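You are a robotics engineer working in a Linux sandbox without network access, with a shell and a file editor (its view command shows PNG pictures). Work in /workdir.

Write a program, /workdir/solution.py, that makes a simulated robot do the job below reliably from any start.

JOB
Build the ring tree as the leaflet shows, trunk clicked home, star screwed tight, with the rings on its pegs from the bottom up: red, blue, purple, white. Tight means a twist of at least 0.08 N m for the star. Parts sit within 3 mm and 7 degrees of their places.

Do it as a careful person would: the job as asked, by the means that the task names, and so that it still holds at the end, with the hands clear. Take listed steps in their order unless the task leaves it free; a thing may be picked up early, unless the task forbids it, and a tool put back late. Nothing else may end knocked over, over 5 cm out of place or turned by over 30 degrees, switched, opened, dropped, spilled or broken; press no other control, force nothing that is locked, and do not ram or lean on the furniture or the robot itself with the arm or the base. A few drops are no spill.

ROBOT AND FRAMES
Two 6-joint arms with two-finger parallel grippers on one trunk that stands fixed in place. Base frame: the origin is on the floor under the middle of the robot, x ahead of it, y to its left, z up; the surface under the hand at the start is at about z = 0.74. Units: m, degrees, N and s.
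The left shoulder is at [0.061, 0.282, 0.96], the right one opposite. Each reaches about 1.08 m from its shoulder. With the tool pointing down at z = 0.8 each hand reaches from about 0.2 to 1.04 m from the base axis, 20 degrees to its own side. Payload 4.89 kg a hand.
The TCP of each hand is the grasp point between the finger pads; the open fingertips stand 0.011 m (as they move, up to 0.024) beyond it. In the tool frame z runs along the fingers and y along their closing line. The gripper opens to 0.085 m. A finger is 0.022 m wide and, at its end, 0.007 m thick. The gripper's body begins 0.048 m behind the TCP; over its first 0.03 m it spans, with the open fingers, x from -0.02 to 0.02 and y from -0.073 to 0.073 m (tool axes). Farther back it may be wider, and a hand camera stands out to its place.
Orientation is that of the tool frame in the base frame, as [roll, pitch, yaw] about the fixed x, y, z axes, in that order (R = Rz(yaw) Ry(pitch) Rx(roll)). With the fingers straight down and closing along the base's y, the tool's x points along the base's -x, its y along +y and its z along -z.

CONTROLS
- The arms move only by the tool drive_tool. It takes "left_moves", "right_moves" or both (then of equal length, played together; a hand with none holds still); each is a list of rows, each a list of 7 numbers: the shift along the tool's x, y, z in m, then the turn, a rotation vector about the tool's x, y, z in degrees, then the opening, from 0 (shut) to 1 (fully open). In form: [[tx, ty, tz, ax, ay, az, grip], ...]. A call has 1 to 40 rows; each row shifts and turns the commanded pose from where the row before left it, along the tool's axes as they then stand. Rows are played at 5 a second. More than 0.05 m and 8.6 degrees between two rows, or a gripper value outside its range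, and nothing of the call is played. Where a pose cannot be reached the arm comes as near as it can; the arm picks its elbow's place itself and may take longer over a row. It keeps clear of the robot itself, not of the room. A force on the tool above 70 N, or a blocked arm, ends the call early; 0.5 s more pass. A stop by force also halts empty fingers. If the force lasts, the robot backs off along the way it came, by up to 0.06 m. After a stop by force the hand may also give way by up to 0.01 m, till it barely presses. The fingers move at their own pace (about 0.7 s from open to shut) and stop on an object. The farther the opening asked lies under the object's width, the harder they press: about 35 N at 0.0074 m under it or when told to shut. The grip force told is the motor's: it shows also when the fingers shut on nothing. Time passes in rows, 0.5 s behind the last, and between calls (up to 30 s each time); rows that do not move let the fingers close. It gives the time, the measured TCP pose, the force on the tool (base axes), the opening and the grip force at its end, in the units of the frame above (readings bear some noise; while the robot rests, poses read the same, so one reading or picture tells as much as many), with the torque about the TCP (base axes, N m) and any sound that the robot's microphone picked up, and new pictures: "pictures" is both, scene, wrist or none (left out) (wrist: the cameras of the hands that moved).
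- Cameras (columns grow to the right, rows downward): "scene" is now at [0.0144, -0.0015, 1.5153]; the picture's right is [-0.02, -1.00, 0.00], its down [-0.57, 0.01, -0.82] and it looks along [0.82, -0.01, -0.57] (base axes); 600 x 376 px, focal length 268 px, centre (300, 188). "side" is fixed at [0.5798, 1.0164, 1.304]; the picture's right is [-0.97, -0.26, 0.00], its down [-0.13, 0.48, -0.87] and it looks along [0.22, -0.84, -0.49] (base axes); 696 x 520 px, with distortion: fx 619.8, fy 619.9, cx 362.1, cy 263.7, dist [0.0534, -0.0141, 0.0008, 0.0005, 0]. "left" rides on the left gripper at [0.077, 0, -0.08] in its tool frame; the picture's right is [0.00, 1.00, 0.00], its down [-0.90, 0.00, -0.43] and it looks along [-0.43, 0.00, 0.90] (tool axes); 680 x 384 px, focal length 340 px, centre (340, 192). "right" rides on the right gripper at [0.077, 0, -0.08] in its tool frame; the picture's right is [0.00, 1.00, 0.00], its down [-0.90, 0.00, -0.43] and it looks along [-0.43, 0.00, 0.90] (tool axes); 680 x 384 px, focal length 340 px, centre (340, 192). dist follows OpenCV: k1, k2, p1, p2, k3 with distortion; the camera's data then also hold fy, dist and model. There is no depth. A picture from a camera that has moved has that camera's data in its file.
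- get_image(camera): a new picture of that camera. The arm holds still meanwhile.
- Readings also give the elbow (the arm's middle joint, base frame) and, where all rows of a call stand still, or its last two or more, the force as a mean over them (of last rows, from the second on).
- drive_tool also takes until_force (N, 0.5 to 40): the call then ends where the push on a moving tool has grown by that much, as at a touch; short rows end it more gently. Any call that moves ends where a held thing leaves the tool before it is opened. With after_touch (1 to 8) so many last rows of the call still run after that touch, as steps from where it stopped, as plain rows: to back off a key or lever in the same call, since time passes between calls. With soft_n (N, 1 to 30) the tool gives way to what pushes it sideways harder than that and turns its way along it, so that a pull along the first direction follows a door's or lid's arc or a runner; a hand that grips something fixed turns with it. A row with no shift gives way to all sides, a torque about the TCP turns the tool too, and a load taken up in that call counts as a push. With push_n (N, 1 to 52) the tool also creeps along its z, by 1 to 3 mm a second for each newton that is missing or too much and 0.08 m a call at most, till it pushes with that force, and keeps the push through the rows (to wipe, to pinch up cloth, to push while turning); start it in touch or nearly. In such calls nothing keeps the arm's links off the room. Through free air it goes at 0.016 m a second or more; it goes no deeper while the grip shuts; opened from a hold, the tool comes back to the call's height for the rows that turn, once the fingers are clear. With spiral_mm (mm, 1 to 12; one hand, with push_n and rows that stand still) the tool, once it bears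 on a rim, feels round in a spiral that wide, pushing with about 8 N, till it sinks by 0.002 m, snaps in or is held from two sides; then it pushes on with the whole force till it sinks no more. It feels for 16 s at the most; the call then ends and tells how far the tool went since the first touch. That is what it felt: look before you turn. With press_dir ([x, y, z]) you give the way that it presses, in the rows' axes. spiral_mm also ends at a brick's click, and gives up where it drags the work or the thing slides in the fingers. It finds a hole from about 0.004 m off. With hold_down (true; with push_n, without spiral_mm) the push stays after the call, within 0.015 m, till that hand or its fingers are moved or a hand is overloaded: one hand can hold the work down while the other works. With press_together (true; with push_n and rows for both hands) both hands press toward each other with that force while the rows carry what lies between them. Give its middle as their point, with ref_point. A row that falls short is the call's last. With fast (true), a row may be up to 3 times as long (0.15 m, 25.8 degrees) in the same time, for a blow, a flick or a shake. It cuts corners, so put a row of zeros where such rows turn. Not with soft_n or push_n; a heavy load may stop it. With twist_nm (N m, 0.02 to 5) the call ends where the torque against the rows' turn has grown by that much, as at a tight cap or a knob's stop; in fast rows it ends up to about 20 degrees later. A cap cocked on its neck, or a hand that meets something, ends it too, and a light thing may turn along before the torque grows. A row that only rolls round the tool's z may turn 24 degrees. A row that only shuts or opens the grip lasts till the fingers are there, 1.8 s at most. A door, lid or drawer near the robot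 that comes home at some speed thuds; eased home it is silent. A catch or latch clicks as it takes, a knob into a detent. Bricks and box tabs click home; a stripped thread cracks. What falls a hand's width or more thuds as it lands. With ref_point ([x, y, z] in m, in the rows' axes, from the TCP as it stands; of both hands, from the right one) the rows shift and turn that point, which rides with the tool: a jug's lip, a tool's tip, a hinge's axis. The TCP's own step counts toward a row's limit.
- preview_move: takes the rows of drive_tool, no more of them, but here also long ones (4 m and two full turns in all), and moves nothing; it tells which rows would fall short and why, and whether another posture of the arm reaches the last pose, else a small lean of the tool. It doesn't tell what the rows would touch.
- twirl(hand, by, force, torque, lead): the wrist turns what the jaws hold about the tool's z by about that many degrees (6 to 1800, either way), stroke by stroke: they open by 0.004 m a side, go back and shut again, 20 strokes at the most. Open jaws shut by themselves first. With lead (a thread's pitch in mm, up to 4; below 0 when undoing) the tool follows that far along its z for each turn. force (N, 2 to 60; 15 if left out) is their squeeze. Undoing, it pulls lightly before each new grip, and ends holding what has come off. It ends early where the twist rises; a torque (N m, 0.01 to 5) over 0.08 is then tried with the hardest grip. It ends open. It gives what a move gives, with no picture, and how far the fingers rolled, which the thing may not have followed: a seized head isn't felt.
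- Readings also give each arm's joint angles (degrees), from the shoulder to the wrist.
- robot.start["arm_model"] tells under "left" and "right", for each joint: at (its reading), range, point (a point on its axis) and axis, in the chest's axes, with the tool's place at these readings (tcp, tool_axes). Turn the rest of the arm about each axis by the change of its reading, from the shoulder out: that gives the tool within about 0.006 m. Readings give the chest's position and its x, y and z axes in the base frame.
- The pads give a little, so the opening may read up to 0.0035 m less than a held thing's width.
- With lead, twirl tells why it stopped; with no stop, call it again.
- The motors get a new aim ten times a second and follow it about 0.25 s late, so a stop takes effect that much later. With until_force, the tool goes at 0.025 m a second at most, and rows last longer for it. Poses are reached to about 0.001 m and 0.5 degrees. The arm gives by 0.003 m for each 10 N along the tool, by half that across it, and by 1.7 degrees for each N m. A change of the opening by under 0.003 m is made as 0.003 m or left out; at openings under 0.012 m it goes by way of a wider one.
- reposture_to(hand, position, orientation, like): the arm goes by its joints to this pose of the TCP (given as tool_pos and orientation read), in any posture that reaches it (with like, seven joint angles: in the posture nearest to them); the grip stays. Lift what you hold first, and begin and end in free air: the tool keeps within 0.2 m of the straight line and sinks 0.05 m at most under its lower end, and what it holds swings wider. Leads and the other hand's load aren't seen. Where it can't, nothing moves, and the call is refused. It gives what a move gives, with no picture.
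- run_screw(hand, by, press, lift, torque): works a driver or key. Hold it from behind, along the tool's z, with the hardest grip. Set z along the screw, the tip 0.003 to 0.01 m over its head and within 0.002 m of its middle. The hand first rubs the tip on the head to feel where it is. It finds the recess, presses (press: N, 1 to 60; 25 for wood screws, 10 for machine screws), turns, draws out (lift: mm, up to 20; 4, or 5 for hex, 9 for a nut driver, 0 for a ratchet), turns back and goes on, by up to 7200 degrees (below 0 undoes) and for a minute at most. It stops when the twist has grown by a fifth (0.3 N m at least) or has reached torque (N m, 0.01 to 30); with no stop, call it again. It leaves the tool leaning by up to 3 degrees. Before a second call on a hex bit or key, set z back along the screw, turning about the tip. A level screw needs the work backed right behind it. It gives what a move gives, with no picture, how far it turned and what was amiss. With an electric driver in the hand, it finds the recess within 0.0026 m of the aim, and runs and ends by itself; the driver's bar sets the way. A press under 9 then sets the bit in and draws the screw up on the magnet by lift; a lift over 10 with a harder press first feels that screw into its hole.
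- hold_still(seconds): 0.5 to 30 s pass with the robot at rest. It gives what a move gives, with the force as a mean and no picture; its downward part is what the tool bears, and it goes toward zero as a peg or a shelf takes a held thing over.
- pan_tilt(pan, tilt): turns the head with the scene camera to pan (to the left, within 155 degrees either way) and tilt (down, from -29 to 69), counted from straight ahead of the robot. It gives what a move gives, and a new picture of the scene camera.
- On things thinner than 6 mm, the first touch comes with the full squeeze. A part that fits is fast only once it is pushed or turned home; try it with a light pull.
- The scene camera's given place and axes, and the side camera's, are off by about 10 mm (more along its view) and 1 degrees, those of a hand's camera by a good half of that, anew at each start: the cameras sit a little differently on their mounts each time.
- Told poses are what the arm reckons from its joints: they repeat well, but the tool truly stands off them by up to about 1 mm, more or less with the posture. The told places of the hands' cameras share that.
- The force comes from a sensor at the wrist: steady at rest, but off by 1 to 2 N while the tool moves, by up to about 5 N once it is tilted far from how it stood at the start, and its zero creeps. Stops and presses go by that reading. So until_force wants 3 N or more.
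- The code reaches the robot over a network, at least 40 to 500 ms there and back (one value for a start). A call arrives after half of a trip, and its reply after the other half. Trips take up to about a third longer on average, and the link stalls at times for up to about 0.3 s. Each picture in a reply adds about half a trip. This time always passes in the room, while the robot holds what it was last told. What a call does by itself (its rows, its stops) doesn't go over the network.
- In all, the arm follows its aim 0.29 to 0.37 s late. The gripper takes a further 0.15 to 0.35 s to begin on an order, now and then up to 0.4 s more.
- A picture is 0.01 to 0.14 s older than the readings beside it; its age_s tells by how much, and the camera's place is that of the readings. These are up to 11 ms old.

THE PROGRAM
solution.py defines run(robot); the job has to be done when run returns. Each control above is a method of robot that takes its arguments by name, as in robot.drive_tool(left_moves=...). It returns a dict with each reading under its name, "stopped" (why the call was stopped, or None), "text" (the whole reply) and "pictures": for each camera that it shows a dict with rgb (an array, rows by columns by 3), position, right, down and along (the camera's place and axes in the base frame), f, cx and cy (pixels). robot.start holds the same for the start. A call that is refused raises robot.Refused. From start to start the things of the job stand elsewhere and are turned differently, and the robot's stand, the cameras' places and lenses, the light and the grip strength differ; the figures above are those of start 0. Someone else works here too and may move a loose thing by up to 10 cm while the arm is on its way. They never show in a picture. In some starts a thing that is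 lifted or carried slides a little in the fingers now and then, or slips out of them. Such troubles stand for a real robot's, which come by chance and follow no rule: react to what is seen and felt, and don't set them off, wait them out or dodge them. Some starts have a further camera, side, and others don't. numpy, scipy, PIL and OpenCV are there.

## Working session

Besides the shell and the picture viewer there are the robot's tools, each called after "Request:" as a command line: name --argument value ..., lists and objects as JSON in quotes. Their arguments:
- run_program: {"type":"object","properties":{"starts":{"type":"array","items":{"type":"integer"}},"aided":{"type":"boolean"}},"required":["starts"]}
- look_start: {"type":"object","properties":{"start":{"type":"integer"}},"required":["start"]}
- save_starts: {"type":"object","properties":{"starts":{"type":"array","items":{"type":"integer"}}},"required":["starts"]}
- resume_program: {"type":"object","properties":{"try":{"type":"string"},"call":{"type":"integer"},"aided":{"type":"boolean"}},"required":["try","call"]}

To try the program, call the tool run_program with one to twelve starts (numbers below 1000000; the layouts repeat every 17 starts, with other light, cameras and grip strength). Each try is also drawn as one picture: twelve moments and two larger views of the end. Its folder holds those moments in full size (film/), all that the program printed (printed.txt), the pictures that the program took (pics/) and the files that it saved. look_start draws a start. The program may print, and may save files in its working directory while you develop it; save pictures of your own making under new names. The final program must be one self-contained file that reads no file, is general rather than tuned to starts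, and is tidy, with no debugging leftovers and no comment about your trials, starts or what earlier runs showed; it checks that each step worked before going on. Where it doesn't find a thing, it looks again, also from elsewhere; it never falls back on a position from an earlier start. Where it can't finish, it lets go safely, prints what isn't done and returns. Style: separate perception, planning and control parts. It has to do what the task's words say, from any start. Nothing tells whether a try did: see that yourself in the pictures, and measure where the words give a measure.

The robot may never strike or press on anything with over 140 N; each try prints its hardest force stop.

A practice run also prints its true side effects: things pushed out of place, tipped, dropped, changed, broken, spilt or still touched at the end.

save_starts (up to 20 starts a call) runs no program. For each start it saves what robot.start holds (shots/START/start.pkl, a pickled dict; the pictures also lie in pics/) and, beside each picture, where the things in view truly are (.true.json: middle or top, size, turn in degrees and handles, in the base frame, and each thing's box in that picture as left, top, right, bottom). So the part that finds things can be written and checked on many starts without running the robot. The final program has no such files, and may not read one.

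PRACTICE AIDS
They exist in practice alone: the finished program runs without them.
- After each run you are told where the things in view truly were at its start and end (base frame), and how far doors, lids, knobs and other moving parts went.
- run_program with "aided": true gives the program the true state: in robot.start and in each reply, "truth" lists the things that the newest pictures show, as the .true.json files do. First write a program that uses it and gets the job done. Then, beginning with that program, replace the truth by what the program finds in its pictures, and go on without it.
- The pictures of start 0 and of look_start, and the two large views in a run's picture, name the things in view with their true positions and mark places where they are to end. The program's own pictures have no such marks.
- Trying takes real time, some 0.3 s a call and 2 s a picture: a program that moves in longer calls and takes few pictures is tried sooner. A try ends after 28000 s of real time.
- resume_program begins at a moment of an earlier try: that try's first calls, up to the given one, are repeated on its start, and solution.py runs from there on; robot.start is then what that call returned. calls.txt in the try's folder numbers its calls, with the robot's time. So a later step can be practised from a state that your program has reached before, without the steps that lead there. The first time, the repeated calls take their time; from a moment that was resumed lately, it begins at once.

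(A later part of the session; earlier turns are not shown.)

```bash
cd /workdir && cat src/p3_planning.py src/p5_control.py
```

```text
# ======================================================================================
# 3. Planning
# ======================================================================================

# ---- the arms

SIDES = {"left": 1, "right": -1}
UPPER_ARM, FOREARM, WRIST_OFFSET, WRIST_DROP, HAND_LENGTH = 0.425, 0.392, 0.134, 0.1, 0.242
JOINTS_LOW = np.array([-100, -60, 16, -55, 22, -168])
JOINTS_HIGH = np.array([100, 100, 155, 262, 158, 168])
LINK_RADII = np.array([0.06, 0.06, 0.048, 0.045, 0.045, 0.042])


def arm_origin(side):
    return np.array([0.06, 0.42 * SIDES[side], 0.96])


def arm_at(side, joints):
    """The tool's pose for these joint angles, and the two ends of each link."""
    sign = SIDES[side]
    swing, shoulder, elbow, pitch, yaw, roll = np.radians(joints)
    ahead = np.array([math.cos(swing), -sign * math.sin(swing), 0])
    inward = sign * np.array([ahead[1], -ahead[0], 0])
    slope = shoulder + elbow - pitch
    drop = math.cos(slope) * ahead - math.sin(slope) * UP
    fingers = (-math.sin(slope) * ahead - math.cos(slope) * UP) * math.sin(yaw) + inward * math.cos(yaw)
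    x_axis = -drop * math.cos(roll) + sign * np.cross(fingers, drop) * math.sin(roll)
    origin = arm_origin(side)
    at_elbow = origin + UPPER_ARM * (math.sin(shoulder) * ahead + math.cos(shoulder) * UP)
    wrist_1 = at_elbow + FOREARM * (math.sin(shoulder + elbow) * ahead + math.cos(shoulder + elbow) * UP)
    wrist_2 = wrist_1 + WRIST_OFFSET * inward
    wrist_3 = wrist_2 + WRIST_DROP * drop
    links = [(origin + 0.138 * inward, at_elbow + 0.138 * inward), (at_elbow + 0.16 * inward, at_elbow - 0.02 * inward),
             (at_elbow, wrist_1), (wrist_1 - 0.03 * inward, wrist_2), (wrist_2 - 0.03 * drop, wrist_3),
             (wrist_3 - 0.03 * fingers, wrist_3 + 0.11 * fingers)]
    tool = make_pose(wrist_3 + HAND_LENGTH * fingers, np.c_[x_axis, np.cross(fingers, x_axis), fingers])
    return tool, np.array(links)


def joints_for(side, tool, leeway=0.0):
    """The joint angles that bring the tool there, or None. Leeway lets them come nearer to their limits."""
    sign, fingers = SIDES[side], tool[:3, 2]
    reach = tool[:3, 3] - HAND_LENGTH * fingers - arm_origin(side)
    heading = math.atan2(reach[1], reach[0]) + sign * math.asin(min(1.0, WRIST_OFFSET / math.hypot(*reach[:2])))
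    ahead = np.array([math.cos(heading), math.sin(heading), 0])
    slope = math.atan2(-fingers @ ahead, -fingers[2])
    drop = math.cos(slope) * ahead - math.sin(slope) * UP
    out, up = (reach - WRIST_DROP * drop) @ ahead, reach[2] - WRIST_DROP * drop[2]
    cosine = (out ** 2 + up ** 2 - UPPER_ARM ** 2 - FOREARM ** 2) / (2 * UPPER_ARM * FOREARM)
    if abs(cosine) > 1:
        return None
    elbow = math.acos(cosine)
    shoulder = math.atan2(out, up) - math.atan2(FOREARM * math.sin(elbow), UPPER_ARM + FOREARM * cosine)
    yaw = math.acos(min(1.0, max(-1.0, sign * (fingers[0] * ahead[1] - fingers[1] * ahead[0]))))
    roll = math.atan2(-sign * tool[:3, 1] @ drop, -tool[:3, 0] @ drop)
    joints = np.degrees([-sign * heading, shoulder, elbow, shoulder + elbow - slope, yaw, roll])
    return joints if np.all((joints > JOINTS_LOW - leeway) & (joints < JOINTS_HIGH + leeway)) else None


def strain(joints):
    """A cost for postures near a stretched elbow, a straight wrist or the end of the roll."""
    return float(ramp(joints[2], 40, 16) + ramp(abs(joints[4] - 90), 40, 68) + ramp(abs(joints[5]), 130, 168)
                 + abs(joints[5]) / 600)


def between(start, end, share):
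    """A pose on the straight line from start to end."""
    swing = Rotation.from_matrix(start[:3, :3].T @ end[:3, :3]).as_rotvec()
    return make_pose(start[:3, 3] + share * (end[:3, 3] - start[:3, 3]),
                     start[:3, :3] @ Rotation.from_rotvec(share * swing).as_matrix())


# ---- clearance

GRAZING, TIGHT, ROOMY, AMPLE = 0.001, 0.003, 0.012, 0.03
LEEWAY = 6.0
FINGER_BOXES = 4


@cache
def hand_boxes(opening):
    """Middles, half sizes and corners of the boxes that make up the hand."""
    boxes = np.array(finger_boxes(opening) + BODY_BOXES)
    corners = np.concatenate([list(itertools.product(*box.T)) for box in boxes])
    return boxes.mean(axis=1), (boxes[:, 1] - boxes[:, 0]) / 2, corners


def gap_to_hand(points, opening, first_box=0):
    """The least distance from points in the tool frame to the hand."""
    middles, halves, corners = hand_boxes(round(opening, 3))
    points = points[np.all((points > corners.min(axis=0) - AMPLE) & (points < corners.max(axis=0) + AMPLE), axis=1)]
    outside = np.maximum(np.abs(points[:, None] - middles[first_box:]) - halves[first_box:], 0)
    return math.sqrt(np.einsum("ijk,ijk->ij", outside, outside).min(initial=AMPLE ** 2))


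def gap_to_links(points, radii, links, link_radii):
    along = links[:, 1] - links[:, 0]
    offsets = points[:, None] - links[:, 0]
    shares = np.clip(np.einsum("ijk,jk->ij", offsets, along) / np.sum(along ** 2, axis=1), 0, 1)
    gaps = np.linalg.norm(offsets - shares[..., None] * along, axis=2) - link_radii - np.reshape(radii, (-1, 1))
    return gaps.min(initial=AMPLE)


class Space:
    """The room that one arm has, among the parts, the table, the leaflet and the other arm."""

    def __init__(self, side, points, leaflet, other_joints=None, floor=TABLE_Z):
        self.side, self.floor = side, floor
        self.to_leaflet = inverse(leaflet @ turn("y", LEAFLET_LEAN))
        self.points = np.concatenate([points, np.zeros((1, 3))])
        self.index = cKDTree(self.points)
        self.coarse = thinned(self.points, 0.012)
        self.other, self.other_radii = np.zeros((0, 3)), np.zeros(0)
        if other_joints is not None:
            links, radii = self._with_hand(*arm_at(other_side(side), other_joints))
            shares = np.linspace(0, 1, 9)[:, None, None]
            self.other = (links[:, 0] + shares * (links[:, 1] - links[:, 0])).reshape(-1, 3)
            self.other_radii = np.tile(radii, len(shares)) + 0.015

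    @staticmethod
    def _with_hand(tool, links):
        hand = apply(tool, [(0.02, 0, -0.09), (0, 0, -0.05)])
        return np.concatenate([links, hand[None]]), np.r_[LINK_RADII, 0.085]

    def _gap_to_room(self, points, radii=0.0):
        """The gap to the walls and to the leaflet, which leans back behind the parts."""
        local = apply(self.to_leaflet, points)
        leaflet = np.maximum(-local[:, 0], np.abs(local[:, 1]) - LEAFLET_WIDTH / 2 - 0.025) - 0.004
        return np.min(np.minimum(leaflet, np.minimum(points[:, 1] - ROOM_Y[0], ROOM_Y[1] - points[:, 1])) - radii)

    def gap(self, joints, opening, load=None, low=False):
        """The least gap round the arm, the hand and its load (points in the tool frame), up to AMPLE.

        With low, the fingers may come down to the table.
        """
        tool, links = arm_at(self.side, joints)
        corners = apply(tool, hand_boxes(round(opening, 3))[2])
        ends, radii = links[2:].reshape(-1, 3), np.repeat(LINK_RADII[2:], 2)
        near = self.points[self.index.query_ball_point(apply(tool, (0.02, 0, -0.05)), 0.15)]
        gaps = [gap_to_hand(apply(inverse(tool), near), opening),
                gap_to_links(self.coarse, 0.006, links[2:], LINK_RADII[2:]),
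                gap_to_links(self.other, self.other_radii, *self._with_hand(tool, links)),
                self._gap_to_room(corners), self._gap_to_room(ends, radii),
                np.min(ends[:, 2] - radii) - self.floor - 0.01,
                corners[8 * FINGER_BOXES:, 2].min() - self.floor - 0.003,
                AMPLE if low and corners[:, 2].min() > self.floor + 0.0005 else corners[:, 2].min() - self.floor]
        if load is not None:
            points = apply(tool, load)
            gaps += [self.index.query(points, distance_upper_bound=AMPLE + 0.002)[0].min() - 0.002,
                     points[:, 2].min() - self.floor, self._gap_to_room(points),
                     np.min(np.linalg.norm(points[::8, None] - self.other, axis=2) - self.other_radii, initial=AMPLE),
                     gap_to_links(points, 0.0, links[:5], LINK_RADII[:5])]
        return float(min(gaps))

    def gap_at(self, tool, opening, load=None, leeway=0.0):
        joints = joints_for(self.side, tool, leeway)
        return -1.0 if joints is None else self.gap(joints, opening, load)

    def gap_along(self, start, end, opening, leeway=0.0, least=TIGHT):
        """The narrowest gap on a straight line, or the first under the least; negative if the arm can't follow."""
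        narrowest, previous = AMPLE, None
        for share in np.linspace(0, 1, 2 + int(distance(start, end) / 0.012)):
            joints = joints_for(self.side, between(start, end, share), leeway)
            if joints is None or (previous is not None and np.abs(joints - previous).max() > 30):
                return -1.0
            narrowest, previous = min(narrowest, self.gap(joints, opening, low=True)), joints
            if narrowest < least:
                break
        return narrowest

    def way_out(self, tool, opening, leeway=0.0, least=TIGHT):
        """A free pose in a straight line up or back from the tool's, and the gap on the way; or None."""
        for direction in (UP, UP - tool[:3, 2], -tool[:3, 2])[2 * (abs(tool[2, 1]) > 0.3):]:
            end = shift(*(0.07 * unit(direction))) @ tool
            if self.gap_at(end, opening, leeway=leeway) >= ROOMY:
                gap = self.gap_along(tool, end, opening, leeway, least)
                if gap >= least:
                    return end, gap
        return None

    # ---- routes through free air

    def _travel(self, a, b):
        """About how far the fastest point of the hand goes between two postures."""
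        return float(np.linalg.norm(np.radians(a - b) * (0.8, 0.8, 0.5, 0.3, 0.3, 0.15)))

    def _passable(self, a, b, opening, load, needed):
        count = 2 + int(self._travel(a, b) / 0.015)
        shares = sorted(np.arange(1, count) / count, key=lambda share: abs(share - 0.5))
        return all(self.gap(a + share * (b - a), opening, load) >= needed for share in shares[::3] + shares)

    def _waypoints(self, start, goal, tries):
        """Postures to route by: over and short of both ends, then scattered ones between them."""
        ends = [arm_at(self.side, joints)[0] for joints in (start, goal)]
        ends.append(arm_at(self.side, (start + goal) / 2)[0])
        inward = [unit((arm_origin(self.side) - tool[:3, 3]) * (1, 1, 0)) for tool in ends]
        moves = [(0.05, 0), (0.12, 0.02), (0.2, 0.05), (0.3, 0.08), (0.03, 0.1), (0.15, 0.18), (0.3, 0.22)]
        poses = [shift(*(up * UP + back * toward)) @ tool for tool, toward in zip(ends, inward) for up, back in moves]
        nodes = [joints for joints in (joints_for(self.side, pose) for pose in poses) if joints is not None]
        scatter = np.random.default_rng(tries)
        for _ in range(tries):
            joints = start + scatter.random(6) * (goal - start) + scatter.normal((0, -15, 0, 0, 0, 0), 18)
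            nodes.append(np.clip(joints, JOINTS_LOW, JOINTS_HIGH))
        return nodes

    def route(self, start, goal, opening, load=None):
        """The postures to pass, in straight lines of the joints, from start to goal; or None."""
        at_ends = min(self.gap(start, opening, load), self.gap(goal, opening, load))
        needed = min(0.02, 0.8 * at_ends, at_ends - 0.001)
        for tries in (0, 60):
            nodes = [start, goal] + [joints for joints in self._waypoints(start, goal, tries)
                                     if self.gap(joints, opening, load) >= 0.02]
            queue, came_from = [(0.0, 0.0, 0, 0)], {}
            while queue and 1 not in came_from:
                _, cost, node, parent = heapq.heappop(queue)
                if node in came_from or not self._passable(nodes[parent], nodes[node], opening, load, needed):
                    continue
                came_from[node] = parent
                for following in set(range(len(nodes))) - set(came_from):
                    further = cost + self._travel(nodes[node], nodes[following]) + 0.05
                    heapq.heappush(queue, (further + self._travel(nodes[following], goal), further, following, node))
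            if 1 in came_from:
                path = [1]
                while path[-1] != 0:
                    path.append(came_from[path[-1]])
                return [nodes[node] for node in reversed(path)]
        return None


def other_side(side):
    return "right" if side == "left" else "left"


def viewpoints(space, mount, target, reach, slants, azimuths, load=None):
    """Tool poses from which the camera sees the target from that far, slanted from the vertical; easiest first."""
    options = []
    for slant, azimuth, roll in itertools.product(slants, azimuths, (0, 180)):
        camera = shift(*target) @ aim(azimuth, slant, roll) @ turn("z", 90) @ shift(z=-reach)
        tool = camera @ inverse(mount)
        joints = joints_for(space.side, tool)
        if joints is not None and space.gap(joints, FULL_OPENING, load) >= AMPLE - 1e-6:
            options.append((strain(joints) + abs(180 - lean(tool)) / 90 + 0.1 * slants.index(slant), tool))
    return [tool for _, tool in sorted(options, key=lambda option: option[0])]


# ======================================================================================
# 4. Control
# ======================================================================================

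class Trouble(Exception):
    """A step didn't work out."""


class Hand:
    """Moves one arm, and keeps track of where it was told to be."""

    MOST_ROWS = 40

    def __init__(self, robot, side):
        self.robot, self.side = robot, side
        self.reply = robot.start
        self.mount = NOMINAL_MOUNT
        self.reading_error = np.zeros(3)
        self.pose = self.measured_pose
        self.opening = self.width
        self.sounds = []

    @property
    def measured_pose(self):
        rotation = Rotation.from_euler("xyz", self.reply[self.side + "_orientation"], degrees=True)
        return make_pose(self.reply[self.side + "_tool_pos"] - self.reading_error, rotation.as_matrix())

    @property
    def height(self):
        return self.measured_pose[2, 3]

    @property
    def width(self):
        return self.reply[self.side + "_width"]

    @property
    def force(self):
        return np.array(self.reply[self.side + "_ft_force"])

    @property
    def torque(self):
        return np.array(self.reply[self.side + "_ft_torque"])

    @property
    def joints(self):
        return np.delete(self.reply[self.side + "_joint angles"], 2)

    def play(self, poses, **options):
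        """Drives the tool through the poses, one to a row; tells why it was stopped, if it was."""
        for first in range(0, len(poses), self.MOST_ROWS):
            rows, pose = [], self.pose
            for following in poses[first:first + self.MOST_ROWS]:
                step, pose = inverse(pose) @ following, following
                swing = Rotation.from_matrix(step[:3, :3]).as_rotvec(degrees=True)
                rows.append([*map(float, step[:3, 3]), *map(float, swing), min(1.0, self.opening / FULL_OPENING)])
            try:
                self.reply = self.robot.drive_tool(**{self.side + "_moves": rows}, **options)
            except self.robot.Refused as refusal:
                raise Trouble(f"a move of the {self.side} hand was refused: {refusal}") from refusal
            stopped, self.pose = self.reply["stopped"], pose
            self.sounds += str(self.reply.get("heard") or "").replace(",", " ").split()
            if distance(pose, self.measured_pose) > 0.025 and "push_n" not in options:
                stopped = stopped or "the arm fell short"
            if stopped or "push_n" in options or "soft_n" in options:
                self.pose = self.measured_pose
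            if stopped:
                return stopped
        return None

    @staticmethod
    def _eased(pose_at, stride):
        """Poses along a curve that start and end gently, with no row longer than the stride."""
        for count in itertools.count(3):
            poses = [pose_at(share * share * (3 - 2 * share)) for share in np.linspace(0, 1, count + 1)]
            if all(distance(a, b) < stride and angle_between(a, b) < 8 for a, b in zip(poses, poses[1:])):
                return poses[1:]

    def _sweep(self, poses):
        stopped = self.play(poses + poses[-1:])
        if stopped:
            raise Trouble(f"a move of the {self.side} hand was stopped: {stopped}")
        if distance(self.pose, self.measured_pose) > 0.002:
            self.pose = self.measured_pose

    def travel(self, postures, stride):
        """Passes through the postures in free air."""
        poses = []
        for a, b in zip(postures, postures[1:]):
            poses += self._eased(lambda share: arm_at(self.side, a + share * (b - a))[0], stride)
        self._sweep(poses)

    def slide(self, goal, stride=0.02):
        """Goes in a straight line through free air."""
        self._sweep(self._eased(lambda share: between(self.pose, goal, share), stride))

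    def feel(self, goal, force, crawl=0.0, stride=0.01, **options):
        """Goes in a straight line, the last stretch at a crawl; tells whether it met that much force."""
        length = max(distance(self.pose, goal), angle_between(self.pose, goal) / 400, 1e-4)
        crawl = min(crawl, length)
        marks = np.r_[np.linspace(0, length - crawl, 1 + math.ceil((length - crawl) / stride))[1:],
                      np.linspace(length - crawl, length, 1 + math.ceil(crawl / 0.0012))[1:]]
        return bool(self.play([between(self.pose, goal, mark / length) for mark in marks], until_force=force, **options))

    def weigh(self, pose):
        """Takes a small step, rests, and gives the mean force there."""
        self.play([pose] * 4)
        return self.force

    def press(self, force, seconds, **options):
        """Pushes straight down with that force."""
        down = [float(value) for value in -self.pose[2, :3]]
        self.play([self.pose] * round(5 * seconds), push_n=force, press_dir=down, **options)

    def spin(self, centre, degrees, stride, **options):
        """Turns the tool clockwise round a vertical axis; tells why it was stopped, if it was."""
        angles = np.linspace(0, degrees, 1 + math.ceil(abs(degrees) / stride))[1:]
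        return self.play([shift(*centre) @ turn("z", -angle) @ shift(*-centre) @ self.pose for angle in angles], **options)

    def roll_to(self, angle):
        """How far the tool, pointing down, turns clockwise till the wrist stands that far past its middle."""
        return angle + SIDES[self.side] * self.joints[5]

    def grip(self, opening):
        self.opening = max(0.0, opening)
        self.play([self.pose] * 2)

    def look(self):
        """Takes a picture. The camera's place tells the tool's pose more steadily than the readings do."""
        view = View(self.robot.get_image(camera=self.side)["pictures"][self.side], self.width, self.mount)
        self.reading_error = self.reply[self.side + "_tool_pos"] - view.tool[:3, 3]
        self.pose = view.tool
        return view
```

```bash
cd /workdir && cat src/p4_grasps.py
```

```text
# ---- grasps

@dataclass(eq=False)
class Grasp:
    """A way to hold a part; one that isn't final serves only to put it down on the table again."""
    pose: np.ndarray
    width: float
    cost: float
    opening: float
    final: bool = True


def pinch(width, bottom, top, tilt, roll=0, cost=0.0, frame=np.eye(4)):
    """A grasp on a frame's z axis between two heights, with the tool tilted toward its x."""
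    tool, tip = aim(0, tilt, roll), fingertip(width)
    pad = apply(tool, [(x, 0, tip - back) for x in np.linspace(-PAD_HALF_WIDTH, PAD_HALF_WIDTH, 12)
                       for back in np.linspace(0, PAD_LENGTH, 20)])
    height = bottom - pad[:, 2].min()
    pose = frame @ shift(-pad[pad[:, 2] + height <= top, 0].mean(), 0, height) @ tool
    return Grasp(pose, width, cost + abs(tilt) / 60 + roll / 900, min(FULL_OPENING, width + 0.018))


def centred(tool, nominal):
    """The tool's pose in a part's frame, once the pads have drawn the part to their middle."""
    miss = inverse(nominal) @ tool
    return nominal @ shift(miss[0, 3], 0, miss[2, 3]) @ turn("y", math.degrees(math.asin(miss[0, 2])))


def bough_grasps(kind):
    """Across the plate; by a peg, to draw a far bough nearer; and by its faces, if it has fallen on its side."""
    options = [pinch(0.03, 0.002, PLATE_HEIGHT, tilt, roll, offset / 0.07, shift(-offset))
               for offset in (0, 0.012, 0.025, 0.04, 0.055) if offset < BOUGH_LENGTHS[kind] / 2 - 0.02
               for tilt, roll in ((0, 0), (15, 0), (28, 0), (40, 0), (0, 180), (20, 180), (40, 180))]
    for grasp in options:
        from_lens = np.linalg.norm(apply(inverse(grasp.pose @ NOMINAL_MOUNT), shape_of(kind).skin), axis=1).min()
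        grasp.cost += 0.8 * ramp(from_lens, 0.045, 0.02)
    options += [pinch(0.0164, 0.0115, 0.019, 40, roll, 4 + abs(swing) / 40, shift(x) @ turn("z", 90 + swing))
                for x in peg_offsets(kind) for swing in (0, -20, 20, -40, 40) for roll in (0, 180)]
    by_faces = [pinch(0.0115, 0.019, 0.03, tilt, roll, 1 + abs(x) / 0.03, shift(x, -0.015, 0.0058) @ turn("x", -90))
                for x in (0, -0.03, 0.03) if abs(x) < max(0.01, BOUGH_LENGTHS[kind] / 2 - 0.045)
                for tilt in (0, -25, 25) for roll in (0, 180)]
    return options + [replace(grasp, opening=0.023, final=False) for grasp in by_faces]


def trunk_grasps():
    """Across the trunk, with the tool square to it or pointing toward its foot."""
    return [pinch(0.014, 0.002, 0.014, tilt, roll, abs(along - 0.09) / 0.1 - tilt / 36 + 1 - roll / 450,
                  inverse(lying("trunk")) @ shift(along - TRUNK_LENGTH / 2) @ turn("z", 180))
            for along in (0.09, 0.115, 0.14, 0.17, 0.195) for tilt in (0, 22, 45) for roll in (0, 180)]


def star_grasps():
    """By its sides or its faces, to turn it round or stand it up; by its faces from above, to screw it on."""
    sideways = [pinch(0.031, 0.002, 0.016, tilt, roll, 0.5, inverse(lying("star")) @ shift(-0.012) @ turn("z", 180))
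                for tilt in (48, 38, 25, 0, -25, -45) for roll in (0, 180)]
    by_faces = [pinch(0.0088, 0.031, 0.06, tilt, roll) for tilt in (35, 50) for roll in (0, 180)]
    on_edge = [pinch(0.0088, 0.001, 0.02, tilt, roll, 1, shift(z=STAR_MIDDLE - 0.004) @ turn("y", -76))
               for tilt in (0, -25) for roll in (0, 180)]
    return ([pinch(0.0088, 0.031, 0.06, 0)] + [replace(grasp, opening=0.066, final=False) for grasp in sideways]
            + [replace(grasp, final=False) for grasp in by_faces + on_edge])


def wheel_grasps(kind):
    """For a bead or ring that stands on its rim: across it, or by its faces."""
    radius, _, height = shape_of(kind).high
    frame = shift(-radius, 0, height / 2) @ turn("y", 90)
    options = [pinch(2 * radius, radius - 0.003, radius + 0.004, 0, roll, 1.5, frame) for roll in (0, 180)]
    options += [pinch(height, 2 * radius - 0.008, 2 * radius, tilt, roll, 2, frame @ turn("z", 90))
                for tilt in (0, 25) for roll in (0, 180)]
    return [replace(grasp, opening=grasp.width + 0.012, final=False) for grasp in options]


@cache
def grasps_of(kind):
    """The ways to hold a part, with the tool's pose in the part's frame; the easiest first."""
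    if kind == "base":
        options = [pinch(0.048, 0.023, SOCKET_TOP, tilt, roll) for tilt in (0, 20, 35, 48) for roll in (0, 180)]
    elif kind == "bead":
        options = [pinch(0.032, 0.006, BEAD_HEIGHT, tilt, roll) for tilt in (0, 22, 40, 47, 60) for roll in (0, 180)]
        options += wheel_grasps(kind)
    elif kind == "ring":
        options = [pinch(0.0232, bottom, 0.0095, tilt, roll, cost) for bottom, cost in ((0.002, 0), (0.0042, 2))
                   for tilt in (0, 15, 28, 42, 55) for roll in (0, 180)] + wheel_grasps(kind)
    else:
        options = {"trunk": trunk_grasps, "star": star_grasps}.get(kind, lambda: bough_grasps(kind))()
    skin = shape_of(kind).skin
    return sorted((grasp for grasp in options
                   if gap_to_hand(apply(inverse(grasp.pose), skin), grasp.opening, FINGER_BOXES) > 0.005),
                  key=lambda grasp: grasp.cost)


def tugs(part):
    """Ways to pinch a part from any side, however it lies, well enough to draw it over the table."""
    skin = part.skin
    ends = part.pose[:3, 2 if part.kind == "trunk" else 0] * (np.ptp(part.shape.skin, axis=0).max() / 2 - 0.022)
    spots = [part.middle + ends, part.middle - ends] if is_long(part.kind) else [part.middle]
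    for spot, azimuth, short in itertools.product(spots, range(0, 360, 15), (0, 0.005, 0.009)):
        frame = shift(*spot[:2], skin[:, 2].min()) @ turn("z", azimuth) @ shift(-short)
        local = apply(inverse(frame), skin)
        pinched = local[np.abs(local[:, 0]) < PAD_HALF_WIDTH]
        (_, _, top), (_, side, height) = pinched.max(axis=0), (pinched.min(axis=0) + pinched.max(axis=0)) / 2
        width, frame = np.ptp(pinched[:, 1]), inverse(part.pose) @ frame @ shift(y=side)
        for tilt, roll in itertools.product((0, 25, 42, 55, 66), (0, 180)) if width < 0.06 else ():
            grasp = pinch(width, max(0.002, height - 0.006), top, tilt, roll, 20 * width + 70 * short, frame)
            grasp.opening = round(width + 0.011, 3)
            if gap_to_hand(apply(inverse(grasp.pose), part.shape.skin), grasp.opening) > 0.002:
                yield grasp


# ---- the leaflet's steps

HOVER, STAGING = 0.012, 0.05


@dataclass(eq=False)
class Seat:
    """Where a part is to go: onto a host, which it first meets at the height entry, or onto the table."""
    kind: str
    place: np.ndarray
    entry: float = 0.0
    host: Part = None

    @property
    def pose(self):
        return self.place if self.host is None else self.host.pose @ self.place

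    @property
    def screws(self):
        return self.kind == "star" and self.host is not None

    @property
    def threads(self):
        return self.kind in BOUGH_LENGTHS and self.host is not None

    @property
    def tips(self):
        """Whether the part is put down at a slant, from which it tips over onto its underside."""
        return toppled(self.kind, self.pose)

    @property
    def turns(self):
        return symmetries("ring" if self.screws else self.kind)

    @property
    def grasps(self):
        return [grasp for grasp in grasps_of(self.kind) if grasp.final or self.host is None]


@dataclass(frozen=True)
class Step:
    """A part to go on the base, on the trunk at a level, or on a bough's peg (level 0 or 1)."""
    kind: str
    host: str
    level: int = 0
    colour: str = ""

    @property
    def name(self):
        return f"{self.colour} {self.kind}".strip()

    def __str__(self):
        return f"{self.name} on the {self.host}"

    def seat(self, tree):
        host = next(part for part in tree if part.kind == self.host)
        if self.kind == "trunk":
            return Seat(self.kind, shift(z=SOCKET_FLOOR), SOCKET_TOP - SOCKET_FLOOR, host)
        if self.kind == "ring":
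            peg = shift(peg_offsets(self.host)[self.level], 0, PLATE_HEIGHT)
            return Seat(self.kind, peg, PEG_TOP - PLATE_HEIGHT, host)
        if self.kind == "star":
            return Seat(self.kind, shift(z=TRUNK_LENGTH + THREAD_LENGTH), STUD_LENGTH - THREAD_LENGTH, host)
        height = SOCKET_TOP - SOCKET_FLOOR + self.level * (BEAD_HEIGHT + PLATE_HEIGHT)
        height += BEAD_HEIGHT * (self.kind in BOUGH_LENGTHS)
        return Seat(self.kind, shift(z=height) @ turn("z", 90 * self.level), TRUNK_LENGTH + STUD_LENGTH - height, host)


def leaflet_steps():
    yield Step("trunk", "base")
    for level, bough in enumerate(BOUGH_LENGTHS):
        yield Step("bead", "trunk", level)
        yield Step(bough, "trunk", level)
        yield from (Step("ring", bough, peg, RING_COLOURS[level]) for peg in range(len(peg_offsets(bough))))
    yield Step("star", "trunk")


STEPS = list(leaflet_steps())
KIT = Counter(["base", *(step.kind for step in STEPS)])


# ---- moving a part to a seat

@dataclass(eq=False)
class Plan:
    """A hand takes a part, turned by twin, from the approach pose on, and puts it on its seat, turned by turned."""
    part: Part
    seat: Seat
    cost: float
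    side: str
    grasp: Grasp
    twin: np.ndarray
    approach: np.ndarray
    turned: np.ndarray
    drags: bool = False


def crowding(gap):
    return 1.5 * float(ramp(gap, 0.008, TIGHT))


def best_option(options, rate):
    """The cheapest of (cost, option), once rate has added its cost to each; rate gives None for a bad one."""
    best = None
    for cost, option in sorted(options, key=lambda entry: entry[0]):
        if best and best[0] <= cost:
            break
        rated = rate(option)
        if rated and (best is None or cost + rated[0] < best[0]):
            best = (cost + rated[0], option, *rated[1:])
    return best


def cheapest(plans):
    return min((plan for plan in plans if plan), key=lambda plan: plan.cost, default=None)


def plan_pick(space, part, grasp):
    """The best way to close this grasp on a part: (cost, its twin turn, the pose to approach from), or None."""
    options = []
    for twin in symmetries(part.kind, flipped=True):
        tool = part.pose @ twin @ grasp.pose
        joints = joints_for(space.side, tool) if tool[2, 2] < -0.3 and abs(tool[2, 1]) < 0.85 else None
        if joints is not None:
            options.append((strain(joints) + 3 * abs(tool[2, 1]), twin))

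    def rate(twin):
        way = space.way_out(part.pose @ twin @ grasp.pose, grasp.opening)
        return way and (crowding(way[1]), way[0])

    return best_option(options, rate)


def plan_place(space, seat, grasp):
    """The best way to lower a part held with this grasp onto its seat: (cost, its turn there), or None."""
    options = []
    for turned in seat.turns:
        tool = seat.pose @ turned @ grasp.pose
        ends = [joints_for(space.side, raised(tool, height)) for height in (0, seat.entry + STAGING)]
        if tool[2, 2] < 0.05 and all(joints is not None for joints in ends):
            options.append((max(map(strain, ends)), turned))

    def rate(turned):
        tool = seat.pose @ turned @ grasp.pose
        gap = space.gap_along(tool, raised(tool, seat.entry + STAGING), grasp.opening)
        return gap >= TIGHT and space.way_out(tool, grasp.opening) and (crowding(gap),)

    return best_option(options, rate)


def parked(side):
    return joints_for(side, shift(0.38, 0.40 if side == "left" else -0.34, 1.10) @ aim(0, 0))


@dataclass(eq=False)
class Scene:
    """The tree so far, the loose parts, the leaflet, the area that the parts were laid out on, and failed holds."""
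    tree: list
    loose: list
    leaflet: np.ndarray
    area: ConvexHull
    failures: Counter = field(default_factory=Counter)

    def space(self, side, without=None, seat=None, other_joints=None):
        """The room for an arm, leaving out a part that it holds and what lies right under its seat."""
        points = np.concatenate([part.skin for part in self.tree + self.loose if part is not without] + [np.zeros((0, 3))])
        if seat is not None and seat.host is not None:
            local = apply(inverse(seat.pose), points)
            points = points[(local[:, 2] > 0.001) | (np.linalg.norm(local[:, :2], axis=1) > 0.035)]
        return Space(side, points, self.leaflet, parked(other_side(side)) if other_joints is None else other_joints)

    def changed(self, part, pose):
        """This scene with a part moved, and the part as it then is."""
        moved = replace(part, pose=pose)
        tree, loose = ([moved if other is part else other for other in parts] for parts in (self.tree, self.loose))
        return replace(self, tree=tree, loose=loose), moved

    def after(self, step, part):
        """This scene once a step is done with that part."""
        return replace(self, tree=[*self.tree, Part(step.kind, step.seat(self.tree).pose)],
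                       loose=[other for other in self.loose if other is not part])

    def has(self, step):
        """Whether the part of a step is on the tree."""
        return any(part.kind == step.host for part in self.tree) and any(
            part.kind == step.kind and distance(part.pose, step.seat(self.tree).pose) < 0.015 for part in self.tree)

    def wanted(self):
        """How many parts of each kind aren't on the tree yet."""
        return KIT - Counter(part.kind for part in self.tree)

    def missing(self):
        """How many of those have to be found."""
        return self.wanted() - Counter(part.kind for part in self.loose)

    def name_rings(self):
        colours = Counter(RING_COLOURS * 2) - Counter(part.colour for part in self.tree)
        name_colours([part for part in self.loose if part.kind == "ring"], list(colours.elements()))

    def parts_for(self, step):
        """The loose parts that would do for a step, nearest to the tree first."""
        return sorted((part for part in self.loose if (part.kind, part.colour) == (step.kind, step.colour)),
                      key=lambda part: distance(part.pose, self.tree[0].pose))

    def holds(self, grasps):
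        """Each grasp with each hand, as (cost, (side, grasp)); it costs more the oftener it has failed."""
        return [(grasp.cost + 0.15 * self.failures[side, grasp] ** 3, (side, grasp)) for grasp in grasps for side in SIDES]

    def picker(self, part):
        space = cache(lambda side: self.space(side, part))
        return cache(lambda side, grasp: plan_pick(space(side), part, grasp))

    def placer(self, part, seat):
        space = cache(lambda side: self.space(side, part, seat))
        return cache(lambda side, grasp: plan_place(space(side), seat, grasp))

    def direct(self, part, seat, pick=None, place=None):
        """The best plan that takes a part to its seat in one go, or None."""
        pick, place = pick or self.picker(part), place or self.placer(part, seat)

        def rate(hold):
            return pick(*hold) and place(*hold) and (pick(*hold)[0] + place(*hold)[0],)

        best = best_option(self.holds(seat.grasps), rate)
        return best and Plan(part, seat, best[0], *best[1], *pick(*best[1])[1:], place(*best[1])[1])

    def spots(self, footprint):
        """The points of a grid at which a footprint lies within the area."""
        low, high, edges = self.area.min_bound, self.area.max_bound, self.area.equations
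        spots = np.mgrid[low[0]:high[0]:0.015, low[1]:high[1]:0.015].reshape(2, -1).T
        return spots[((spots[:, None] + footprint) @ edges[:, :2].T + edges[:, 2]).max(axis=(1, 2)) < 0.005]

    def free_places(self, part, rest, tree):
        """Poses in which a part would rest on a free spot of the table, clear of that tree too; the handiest first."""
        others = cKDTree(np.concatenate([other.skin[:, :2] for other in tree + self.tree + self.loose if other is not part]))
        options = []
        for yaw in range(0, 360 // len(symmetries(part.kind)) if lean(rest) < 1 else 360, 30):
            footprint = thinned(apply(turn("z", yaw) @ rest, part.shape.skin) * (1, 1, 0), 0.015)[:, :2]
            spots = self.spots(footprint)
            gaps = np.minimum(others.query(spots[:, None] + footprint, distance_upper_bound=0.05)[0].min(axis=1), 0.05)
            costs = (np.abs(spots[:, 0] - 0.7) + 0.3 * np.linalg.norm(spots - part.middle[:2], axis=1) - 4 * gaps
                     + 0.2 * ramp(np.linalg.norm(spots - tree[0].middle[:2], axis=1), 0.25, 0.1))
            options += [(costs[k], yaw, spots[k]) for k in np.flatnonzero(gaps > 0.022)]
        tried = []
        for _, yaw, spot in sorted(options, key=lambda option: option[0]):
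            if all(yaw != other_yaw or np.linalg.norm(spot - other) > 0.05 for other_yaw, other in tried):
                tried.append((yaw, spot))
                yield on_table(*spot, yaw) @ rest

    def relay(self, part, seat, later=None, stages=1):
        """The best plan that puts a part down where it can be taken on to its seat in the later scene; or None."""
        later = later or self
        pick, place, plans = self.picker(part), later.placer(part, seat), []
        if not (any(pick(*hold) for _, hold in self.holds(grasps_of(part.kind)))
                and any(place(*hold) for _, hold in self.holds(seat.grasps))):
            return None
        rest = laid(part.kind, part.pose) if stages > 1 else np.eye(4) if seat.screws else lying(part.kind)
        for pose in itertools.islice(self.free_places(part, rest, later.tree), 80):
            plan = self.direct(part, Seat(part.kind, pose), pick)
            scene, moved = later.changed(part, pose)
            onward = plan and (scene.direct(moved, seat, place=place) if stages == 1 else scene.relay(moved, seat))
            if onward:
                plans.append(replace(plan, cost=plan.cost + onward.cost + 1))
            if len(plans) * stages >= 5:
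                break
        return cheapest(plans)

    def shifted(self, part, rest):
        """A plan that puts a part, resting that way, on some free spot; or None."""
        pick = self.picker(part)
        plans = (self.direct(part, Seat(part.kind, pose), pick)
                 for pose in itertools.islice(self.free_places(part, rest, self.tree), 80))
        return cheapest(itertools.islice(filter(None, plans), 4))

    def untangling(self, part):
        """A plan that rights a part or takes one of its neighbours away; or None."""
        index = cKDTree(part.skin)
        gaps = {other: index.query(other.skin)[0].min() for other in self.loose}
        for other in sorted((other for other in gaps if gaps[other] < 0.05), key=gaps.get):
            if toppled(other.kind, other.pose):
                slanted = (raised(laid(other.kind, turn("x", slant)), 0.003) for slant in (40, 45, 52))
                plan = next(filter(None, (self.shifted(other, rest) for rest in slanted)), None)
            else:
                plan = other is not part and self.shifted(other, lying(other.kind))
            if plan:
                return plan
        return None

    def lanes(self, part):
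        """Poses to which a part could slide in a straight line; the roomiest first."""
        others = cKDTree(np.concatenate([other.skin for other in self.tree + self.loose if other is not part]))
        outline, edges, options = thinned(part.skin, 0.005), self.area.equations, []
        least = min(TIGHT, others.query(outline)[0].min() - 0.001)
        for heading in circle(18):
            for length in np.arange(1, 16) * 0.01:
                move = shift(*(length * heading))
                if others.query(apply(move, outline))[0].min() < least:
                    break
                middle = apply(move, part.middle)[:2]
                outside = max(0.0, (edges[:, :2] @ middle + edges[:, 2]).max() + 0.02)
                shade = ramp(np.linalg.norm(middle - self.tree[0].middle[:2]), 0.22, 0.07)
                if length > 0.035:
                    options.append((shade + 20 * outside + abs(middle[0] - 0.7) + length, move @ part.pose))
        return [pose for _, pose in sorted(options, key=lambda option: option[0])]

    def dragging(self, part):
        """A plan that draws a part out of a place from which it can't be lifted; or None."""
        spaces, lanes = {side: self.space(side, part) for side in SIDES}, self.lanes(part)[:60:2]
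        scatter = np.random.default_rng(self.failures.total())

        def rate(hold):
            side, grasp = hold
            space, tool = spaces[side], part.pose @ grasp.pose
            way = space.way_out(tool, grasp.opening, least=GRAZING)
            for rank, pose in enumerate(lanes if way else ()):
                end = pose @ grasp.pose
                if space.gap_along(tool, end, grasp.opening, least=GRAZING) >= GRAZING and space.way_out(end, grasp.opening):
                    return 3 * ramp(way[1], 0.006, GRAZING) + 0.1 * rank, way[0], pose
            return None

        best = best_option([(cost + 0.3 * self.failures.total() * scatter.random(), hold)
                            for cost, hold in self.holds(tugs(part))], rate)
        return best and Plan(part, Seat(part.kind, best[3]), best[0], *best[1], np.eye(4), best[2], np.eye(4), drags=True)

    def plan(self, step):
        """The next move toward a step: one that does it, or one that lays its part ready; or None."""
        seat, parts = step.seat(self.tree), self.parts_for(step)
        plans = [self.direct(part, seat) for part in parts]
        easy = [plan for plan in plans if plan and plan.cost < cheapest(plans).cost + 0.8]
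        if easy and easy[0].cost < 3.5:
            return easy[0]
        return (cheapest([*plans, *(self.relay(part, seat) for part in parts[:2])])
                or cheapest(self.relay(part, seat, stages=2) for part in parts[:1] if not toppled(part.kind, part.pose))
                or cheapest(self.untangling(part) for part in parts[:2])
                or cheapest(self.dragging(part) for part in parts[:2]))

    # ---- looking ahead

    def in_the_way(self, site):
        """The loose parts that lie where the base would stand."""
        return [part for part in self.loose if np.linalg.norm(part.skin[:, :2] - site[:2, 3], axis=1).min() < 0.083]

    def within_reach(self, part):
        pick = self.picker(part)
        return any(pick(*hold) and pick(*hold)[0] < 1.5 for _, hold in self.holds(grasps_of(part.kind)))

    def timely_move(self, site):
        """A plan for a part that the tree, growing on that site, would put out of reach; or None."""
        scene, covered = self.changed(self.tree[0], site)[0], self.in_the_way(site)
        for step in STEPS:
            parts = scene.parts_for(step)
            part = next((part for part in parts if part not in covered and scene.within_reach(part)), None)
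            if parts and not part:
                part, seat = parts[0], step.seat(scene.tree)
                plan = self.relay(part, seat, scene) or self.relay(part, seat, scene, stages=2)
                if plan:
                    return plan
            scene = scene.after(step, part)
        return None

    def hardship(self, site):
        """How awkward the seats of a tree on that site would be to reach; infinite if one can't be."""
        covered = self.in_the_way(site)
        scenes = [replace(self, tree=[Part("base", site)], loose=[part for part in self.loose if part not in covered])]
        for step in STEPS[:-1]:
            scenes.append(scenes[-1].after(step, next(iter(scenes[-1].parts_for(step)), None)))
        total = 0.0
        for step, scene in zip(STEPS[::-1], scenes[::-1]):
            seat = step.seat(scene.tree)
            place = scene.placer(next(iter(scene.parts_for(step)), None), seat)
            best = best_option(self.holds(seat.grasps), lambda hold: place(*hold))
            if best is None:
                return math.inf
            total += best[0]
        return total

    def site(self):
        """The base's pose for building, its x along the longest bough: where it is, or else near by; or None."""
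        base = self.tree[0].pose
        sites = [shift(*(spot - base[:2, 3])) @ base for spot in self.spots(0.07 * circle(12))]
        sites = [site for site in sites if any(
            joints_for(side, raised(site, 0.415) @ aim(bearing(site[:3, 3] - arm_origin(side)) - bearing(site[:3, 0]), 0))
            is not None for side in SIDES)]
        sites.sort(key=lambda site: distance(site, base) + 0.08 * len(self.in_the_way(site)))
        for site in [base, *sites[:40:2]]:
            hardship, site = min(((self.hardship(option), option) for option in (site, site @ turn("z", 90))),
                                 key=lambda entry: entry[0])
            if hardship < math.inf:
                return site
        return None
```

```bash
cd /workdir && sed -n 1,290p src/p6_bench.py
```

```text
# ======================================================================================
# 5. Skills: looking, picking, placing, pressing and screwing
# ======================================================================================

SURVEY = {"left": [(0.66, 0.5, 30), (0.89, 0.5, 42), (0.89, 0.24, 42), (0.66, 0.24, 30)],
          "right": [(0.66, 0.02, 30), (0.89, 0.02, 42), (0.89, -0.24, 42), (0.66, -0.24, 30)]}
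TABLE_BOX = (0.44, -0.5, TABLE_Z + 0.002), (1.16, 0.8, TABLE_Z + 0.08)
TOUCH = 6.0
PRESENT = 0.33
TIGHT_TWIST, MOST_STROKES = 0.24, 20


class Moved(Trouble):
    """A part was found, but not as the plan had it."""


@dataclass
class Load:
    """A part in a hand, how it is held by now, and where it is bound."""
    hand: Hand
    part: Part
    grasp: Grasp
    seat: Seat

    @property
    def pose(self):
        return self.hand.pose @ inverse(self.grasp.pose)

    @property
    def points(self):
        return apply(inverse(self.grasp.pose), thinned(self.part.shape.skin, 0.006))

    @property
    def held(self):
        return self.grasp.width - 0.005 < self.hand.width < self.grasp.width + 0.003


class Bench:
    """The two hands, what is known of the parts, and the moves that keep that knowledge fresh."""

    def __init__(self, robot):
        self.hands = {side: Hand(robot, side) for side in SIDES}
        self.scene = Scene([], [], on_table(1.2, 0), None)
        self.load = None
        self.doubted = []
        self.swings = itertools.cycle((0, 30, -30))

    def things(self, *without):
        carried = [self.load.part] if self.load else []
        parts = [part for part in self.scene.tree + self.scene.loose if part not in (*without, *carried)]
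        return as_things([*parts, Part("leaflet", self.scene.leaflet @ turn("y", LEAFLET_LEAN))])

    def space(self, hand, seat=None):
        return self.scene.space(hand.side, self.load and self.load.part, seat, self.hands[other_side(hand.side)].joints)

    # ---- getting about

    def go(self, hand, goal, space=None):
        """Takes a hand through free air to a pose."""
        start, end = joints_for(hand.side, hand.pose, 3 * LEEWAY), joints_for(hand.side, goal, LEEWAY)
        points = self.load.points if self.load and self.load.hand is hand else None
        path = end is not None and (space or self.space(hand)).route(
            hand.joints if start is None else start, end, max(hand.opening, hand.width), points)
        if not path:
            raise Trouble(f"no free way for the {hand.side} hand")
        hand.travel(path, 0.045 if points is None else 0.035)

    def park(self, hand):
        if np.abs(hand.joints - parked(hand.side)).max() > 3:
            self.go(hand, arm_at(hand.side, parked(hand.side))[0])

    def use(self, side):
        """The hand on that side, once the other is out of its way."""
        self.park(self.hands[other_side(side)])
        return self.hands[side]

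    def view_of(self, side, target, reach, slants, azimuths, headroom=0.05):
        """A picture of a place, with open fingers unless they hold something; None if that hand can't get one."""
        hand = self.use(side)
        space = self.space(hand)
        space.floor += headroom
        tools = viewpoints(space, hand.mount, target, reach, slants, azimuths, self.load and self.load.points)
        if not tools:
            return None
        if not self.load and space.gap(hand.joints, FULL_OPENING) > TIGHT:
            hand.opening = FULL_OPENING
        self.go(hand, tools[0], space)
        return self.look_at_load() if self.load else hand.look()

    def views_round(self, target, reach, side=None):
        """Up to three pictures of a place from different directions, by that hand or else the nearer one first."""
        def views(side):
            for swing in (0, 50, -50):
                facing = bearing(target - arm_origin(side)) + swing
                yield self.view_of(side, target, reach, [45, 35, 55, 25], [facing, facing - 15, facing + 15])

        side = side or ("left" if target[1] > 0 else "right")
        return itertools.islice(filter(None, itertools.chain(views(side), views(other_side(side)))), 3)

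    # ---- looking the table over

    def overview(self, side, swing):
        views = [self.view_of(side, (x, y, TABLE_Z), 0.37, [slant, slant + 10, slant - 10],
                              [swing, swing - 30, swing + 30] if self.scene.tree else [swing], 0.09)
                 for x, y, slant in SURVEY[side]]
        return [view for view in views if view]

    def calibrate(self, side, views):
        """Finds the camera's place on a hand, from the views so far and from two close ones of the base."""
        hand, base = self.hands[side], self.scene.tree[0]
        facing = bearing(base.middle - arm_origin(side))
        for slants, swings in (([25, 35, 50, 60], (-30, -15)), ([55, 45], (30, 15))):
            view = self.view_of(side, base.middle, 0.24, slants, [facing + swing for swing in swings])
            views += [view] if view else []
        seen = [(view, found[0].pose) for view in views for found in [sightings(view, ["base"])] if found]
        if seen:
            hand.mount, _ = calibrate_on_base(*zip(*seen))
        for view in views:
            view.mount = hand.mount

    def first_survey(self):
        """Finds the base, the leaflet and the parts, and calibrates the hands' cameras on the way."""
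        scene, views = self.scene, {side: [] for side in SIDES}
        for swing in itertools.islice(self.swings, 3):
            for side in SIDES:
                views[side] += self.overview(side, swing)
                self.hands[side].mount = calibrate_on_fingers(views[side])
            self.take_stock(views["left"] + views["right"])
            leaflet = find_leaflet(views["left"] + views["right"], scene.loose) if scene.loose else None
            if scene.tree and leaflet is not None:
                break
        if not (scene.tree and scene.loose):
            raise Trouble("the kit isn't in sight")
        behind = max(part.skin[:, 0].max() for part in scene.tree + scene.loose) + 0.03
        scene.leaflet = on_table(behind, scene.tree[0].middle[1]) if leaflet is None else leaflet
        for side in ("right", "left"):
            self.calibrate(side, views[side])
        self.take_stock(views["left"] + views["right"])
        if scene.missing():
            self.survey()
        scene.area = ConvexHull(np.concatenate([part.skin[:, :2] for part in scene.tree + scene.loose]))

    def take_stock(self, views):
        parts = find_parts(views, KIT, self.things(*self.scene.tree, *self.scene.loose))
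        self.scene.tree = [part for part in parts if part.kind == "base"]
        self.scene.loose = [part for part in parts if part.kind != "base"]
        self.read_colours(views)

    def read_colours(self, views):
        for ring in (part for part in self.scene.loose if part.kind == "ring"):
            votes = sum(band_votes(view, ring.pose, self.things(ring)) for view in views)
            ring.colour_votes = ring.colour_votes / 4 + votes
        self.scene.name_rings()

    def survey(self):
        """Looks the table over again, twice if a part stays missing, and finds the tree and the loose parts anew."""
        scene, views = self.scene, []
        for swing in itertools.islice(self.swings, 2):
            views += self.overview("left", swing) + self.overview("right", swing)
            self.move_tree(find_tree(views, scene.tree))
            scene.loose = [part for part in scene.loose if part not in self.doubted]
            checked = [confirm(views, replace(part, score=1.0), self.things(part)) for part in scene.loose]
            scene.loose = [part for part in checked if part.score > GOOD_SCORE]
            self.hunt(views, *TABLE_BOX)
            if scene.missing():
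                foot = scene.tree[0].pose[:3, 3]
                views += self.views_round(foot + 0.1 * UP, 0.32)
                self.hunt(views, foot - (0.14, 0.14, 0), foot + (0.14, 0.14, 0.28))
            scene.loose += find_parts(views, scene.missing(), self.things(), scene.tree + scene.loose)
            self.read_colours(views)
            if not scene.missing():
                break

    def hunt(self, views, low, high):
        """Finds missing parts where the views show something unknown within a box, and adds close views of each."""
        for paint in LOOKALIKES:
            dead_ends = []
            while len(dead_ends) < 2 and (kinds := [kind for kind in self.scene.missing() if paint_of(kind) == paint]):
                things = self.things()
                clouds = [cloud for cloud in stray_clouds(views, paint, things, low, high)
                          if all(np.linalg.norm(cloud.mean(axis=0) - spot) > 0.03 for spot in dead_ends)]
                if not clouds:
                    break
                close = list(self.views_round(clouds[0].mean(axis=0), 0.26))
                views += close
                part = close and identify(views, close, kinds, clouds[0], things)
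                if part and not any(np.linalg.norm(part.middle - other.middle) < 0.008
                                    for other in self.scene.tree + self.scene.loose):
                    self.scene.loose.append(part)
                else:
                    dead_ends.append(clouds[0].mean(axis=0))

    def move_tree(self, fit):
        if fit.score < 0.8 * PRESENT:
            raise Trouble("the tree isn't where it was")
        change = fit.pose @ inverse(self.scene.tree[0].pose)
        for part in self.scene.tree:
            part.pose = change @ part.pose

    def look_at_tree(self, views, host=None):
        """Corrects the tree's pose, and that of a bough within its play; tells whether the views show enough for it."""
        fit = follow_tree(views, self.scene.tree, self.things(*self.scene.tree))
        if fit.edges >= 30:
            self.move_tree(fit)
        if host and host.kind in BOUGH_LENGTHS:
            host.pose = follow_bough(views, host, self.things(host)).pose
        return fit.edges >= 30

    def view_showing(self, part, views, side=None):
        """A view that bears out a part's pose: one of those given, or else a new one from near by; or None."""
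        for view in itertools.chain(views, self.views_round(part.middle, 0.22, side)):
            if presence(view, part.kind, part.pose, self.things(part)) > PRESENT:
                return view
        return None

    # ---- picking up

    def pick(self, plan):
        hand, part, grasp = self.use(plan.side), plan.part, plan.grasp
        hand.opening = grasp.opening
        self.go(hand, plan.approach)
        self.look_before_grasp(hand.look(), part)
        above, goal = hand.pose, part.pose @ plan.twin @ grasp.pose
        try:
            if all(hand.feel(goal, TOUCH, 0.004) and distance(hand.pose, goal) > 0.002 for _ in range(2)):
                raise Trouble(f"something is in the way to the {part.name}")
            if presence(hand.look(), part.kind, part.pose, self.things(part)) < 0.6 * GOOD_SCORE:
                raise Trouble(f"the {part.name} isn't between the fingers")
            held_at = centred(inverse(part.pose @ plan.twin) @ hand.pose, grasp.pose)
            load = Load(hand, part, replace(grasp, pose=held_at), plan.seat)
            hand.grip(grasp.width - 0.01)
            if not load.held:
                hand.grip(grasp.opening)
                raise Trouble(f"the fingers missed the {part.name}")
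            self.load = load
        finally:
            hand.slide(above)

    def drag(self, plan):
        """Pinches a part and draws it over the table."""
        hand, part, grasp = self.use(plan.side), plan.part, plan.grasp
        hand.opening = grasp.opening
        self.go(hand, plan.approach)
        above, goal = hand.look().tool, part.pose @ grasp.pose
        if all(hand.feel(goal, TOUCH, 0.004) and distance(hand.pose, goal) > 0.004 for _ in range(2)):
            hand.slide(above)
            raise Trouble(f"something is in the way to the {part.name}")
        hand.grip(grasp.width - 0.008)
        hand.feel(raised(plan.seat.pose @ grasp.pose, 0.002), 2 * TOUCH, stride=0.005)
        hand.grip(grasp.opening)
        part.pose = hand.pose @ inverse(grasp.pose)
        self.back_off(hand)

    def look_before_grasp(self, view, part):
        others, name = self.things(part), part.name
        fit = locate(view, part.kind, part.pose, 0.008, (0,), others)
        if fit.score < PRESENT:
            raise Trouble(f"the {name} isn't where it was")
        strayed = np.linalg.norm(apply(fit.pose, part.shape.skin) - part.skin, axis=1).max()
        part.pose = fit.pose
        if part.kind == "ring":
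            part.colour_votes = part.colour_votes + 3 * band_votes(view, part.pose, others)
            self.scene.name_rings()
        if strayed > 0.006 or part.name != name:
            raise Moved(f"the {name} has moved")

    # ---- putting down

    def look_at_load(self):
        """Takes a picture and finds the held part in it."""
        load = self.load
        view = load.hand.look()
        if not load.held:
            raise Trouble(f"the {load.part.name} slipped out")
        fit = follow_load(view, load.part.kind, load.pose, self.things())
        if fit.good:
            load.grasp = replace(load.grasp, pose=inverse(fit.pose) @ view.tool)
        view.carried = [(load.part.shape, load.pose)]
        return view

    def line_up(self, seat, turned):
        """Brings the held part right over its seat."""
        load, hand = self.load, self.load.hand

        def over_seat(height):
            return raised(seat.pose @ turned @ load.grasp.pose, height)

        if seat.kind == "trunk" and seat.host:
```

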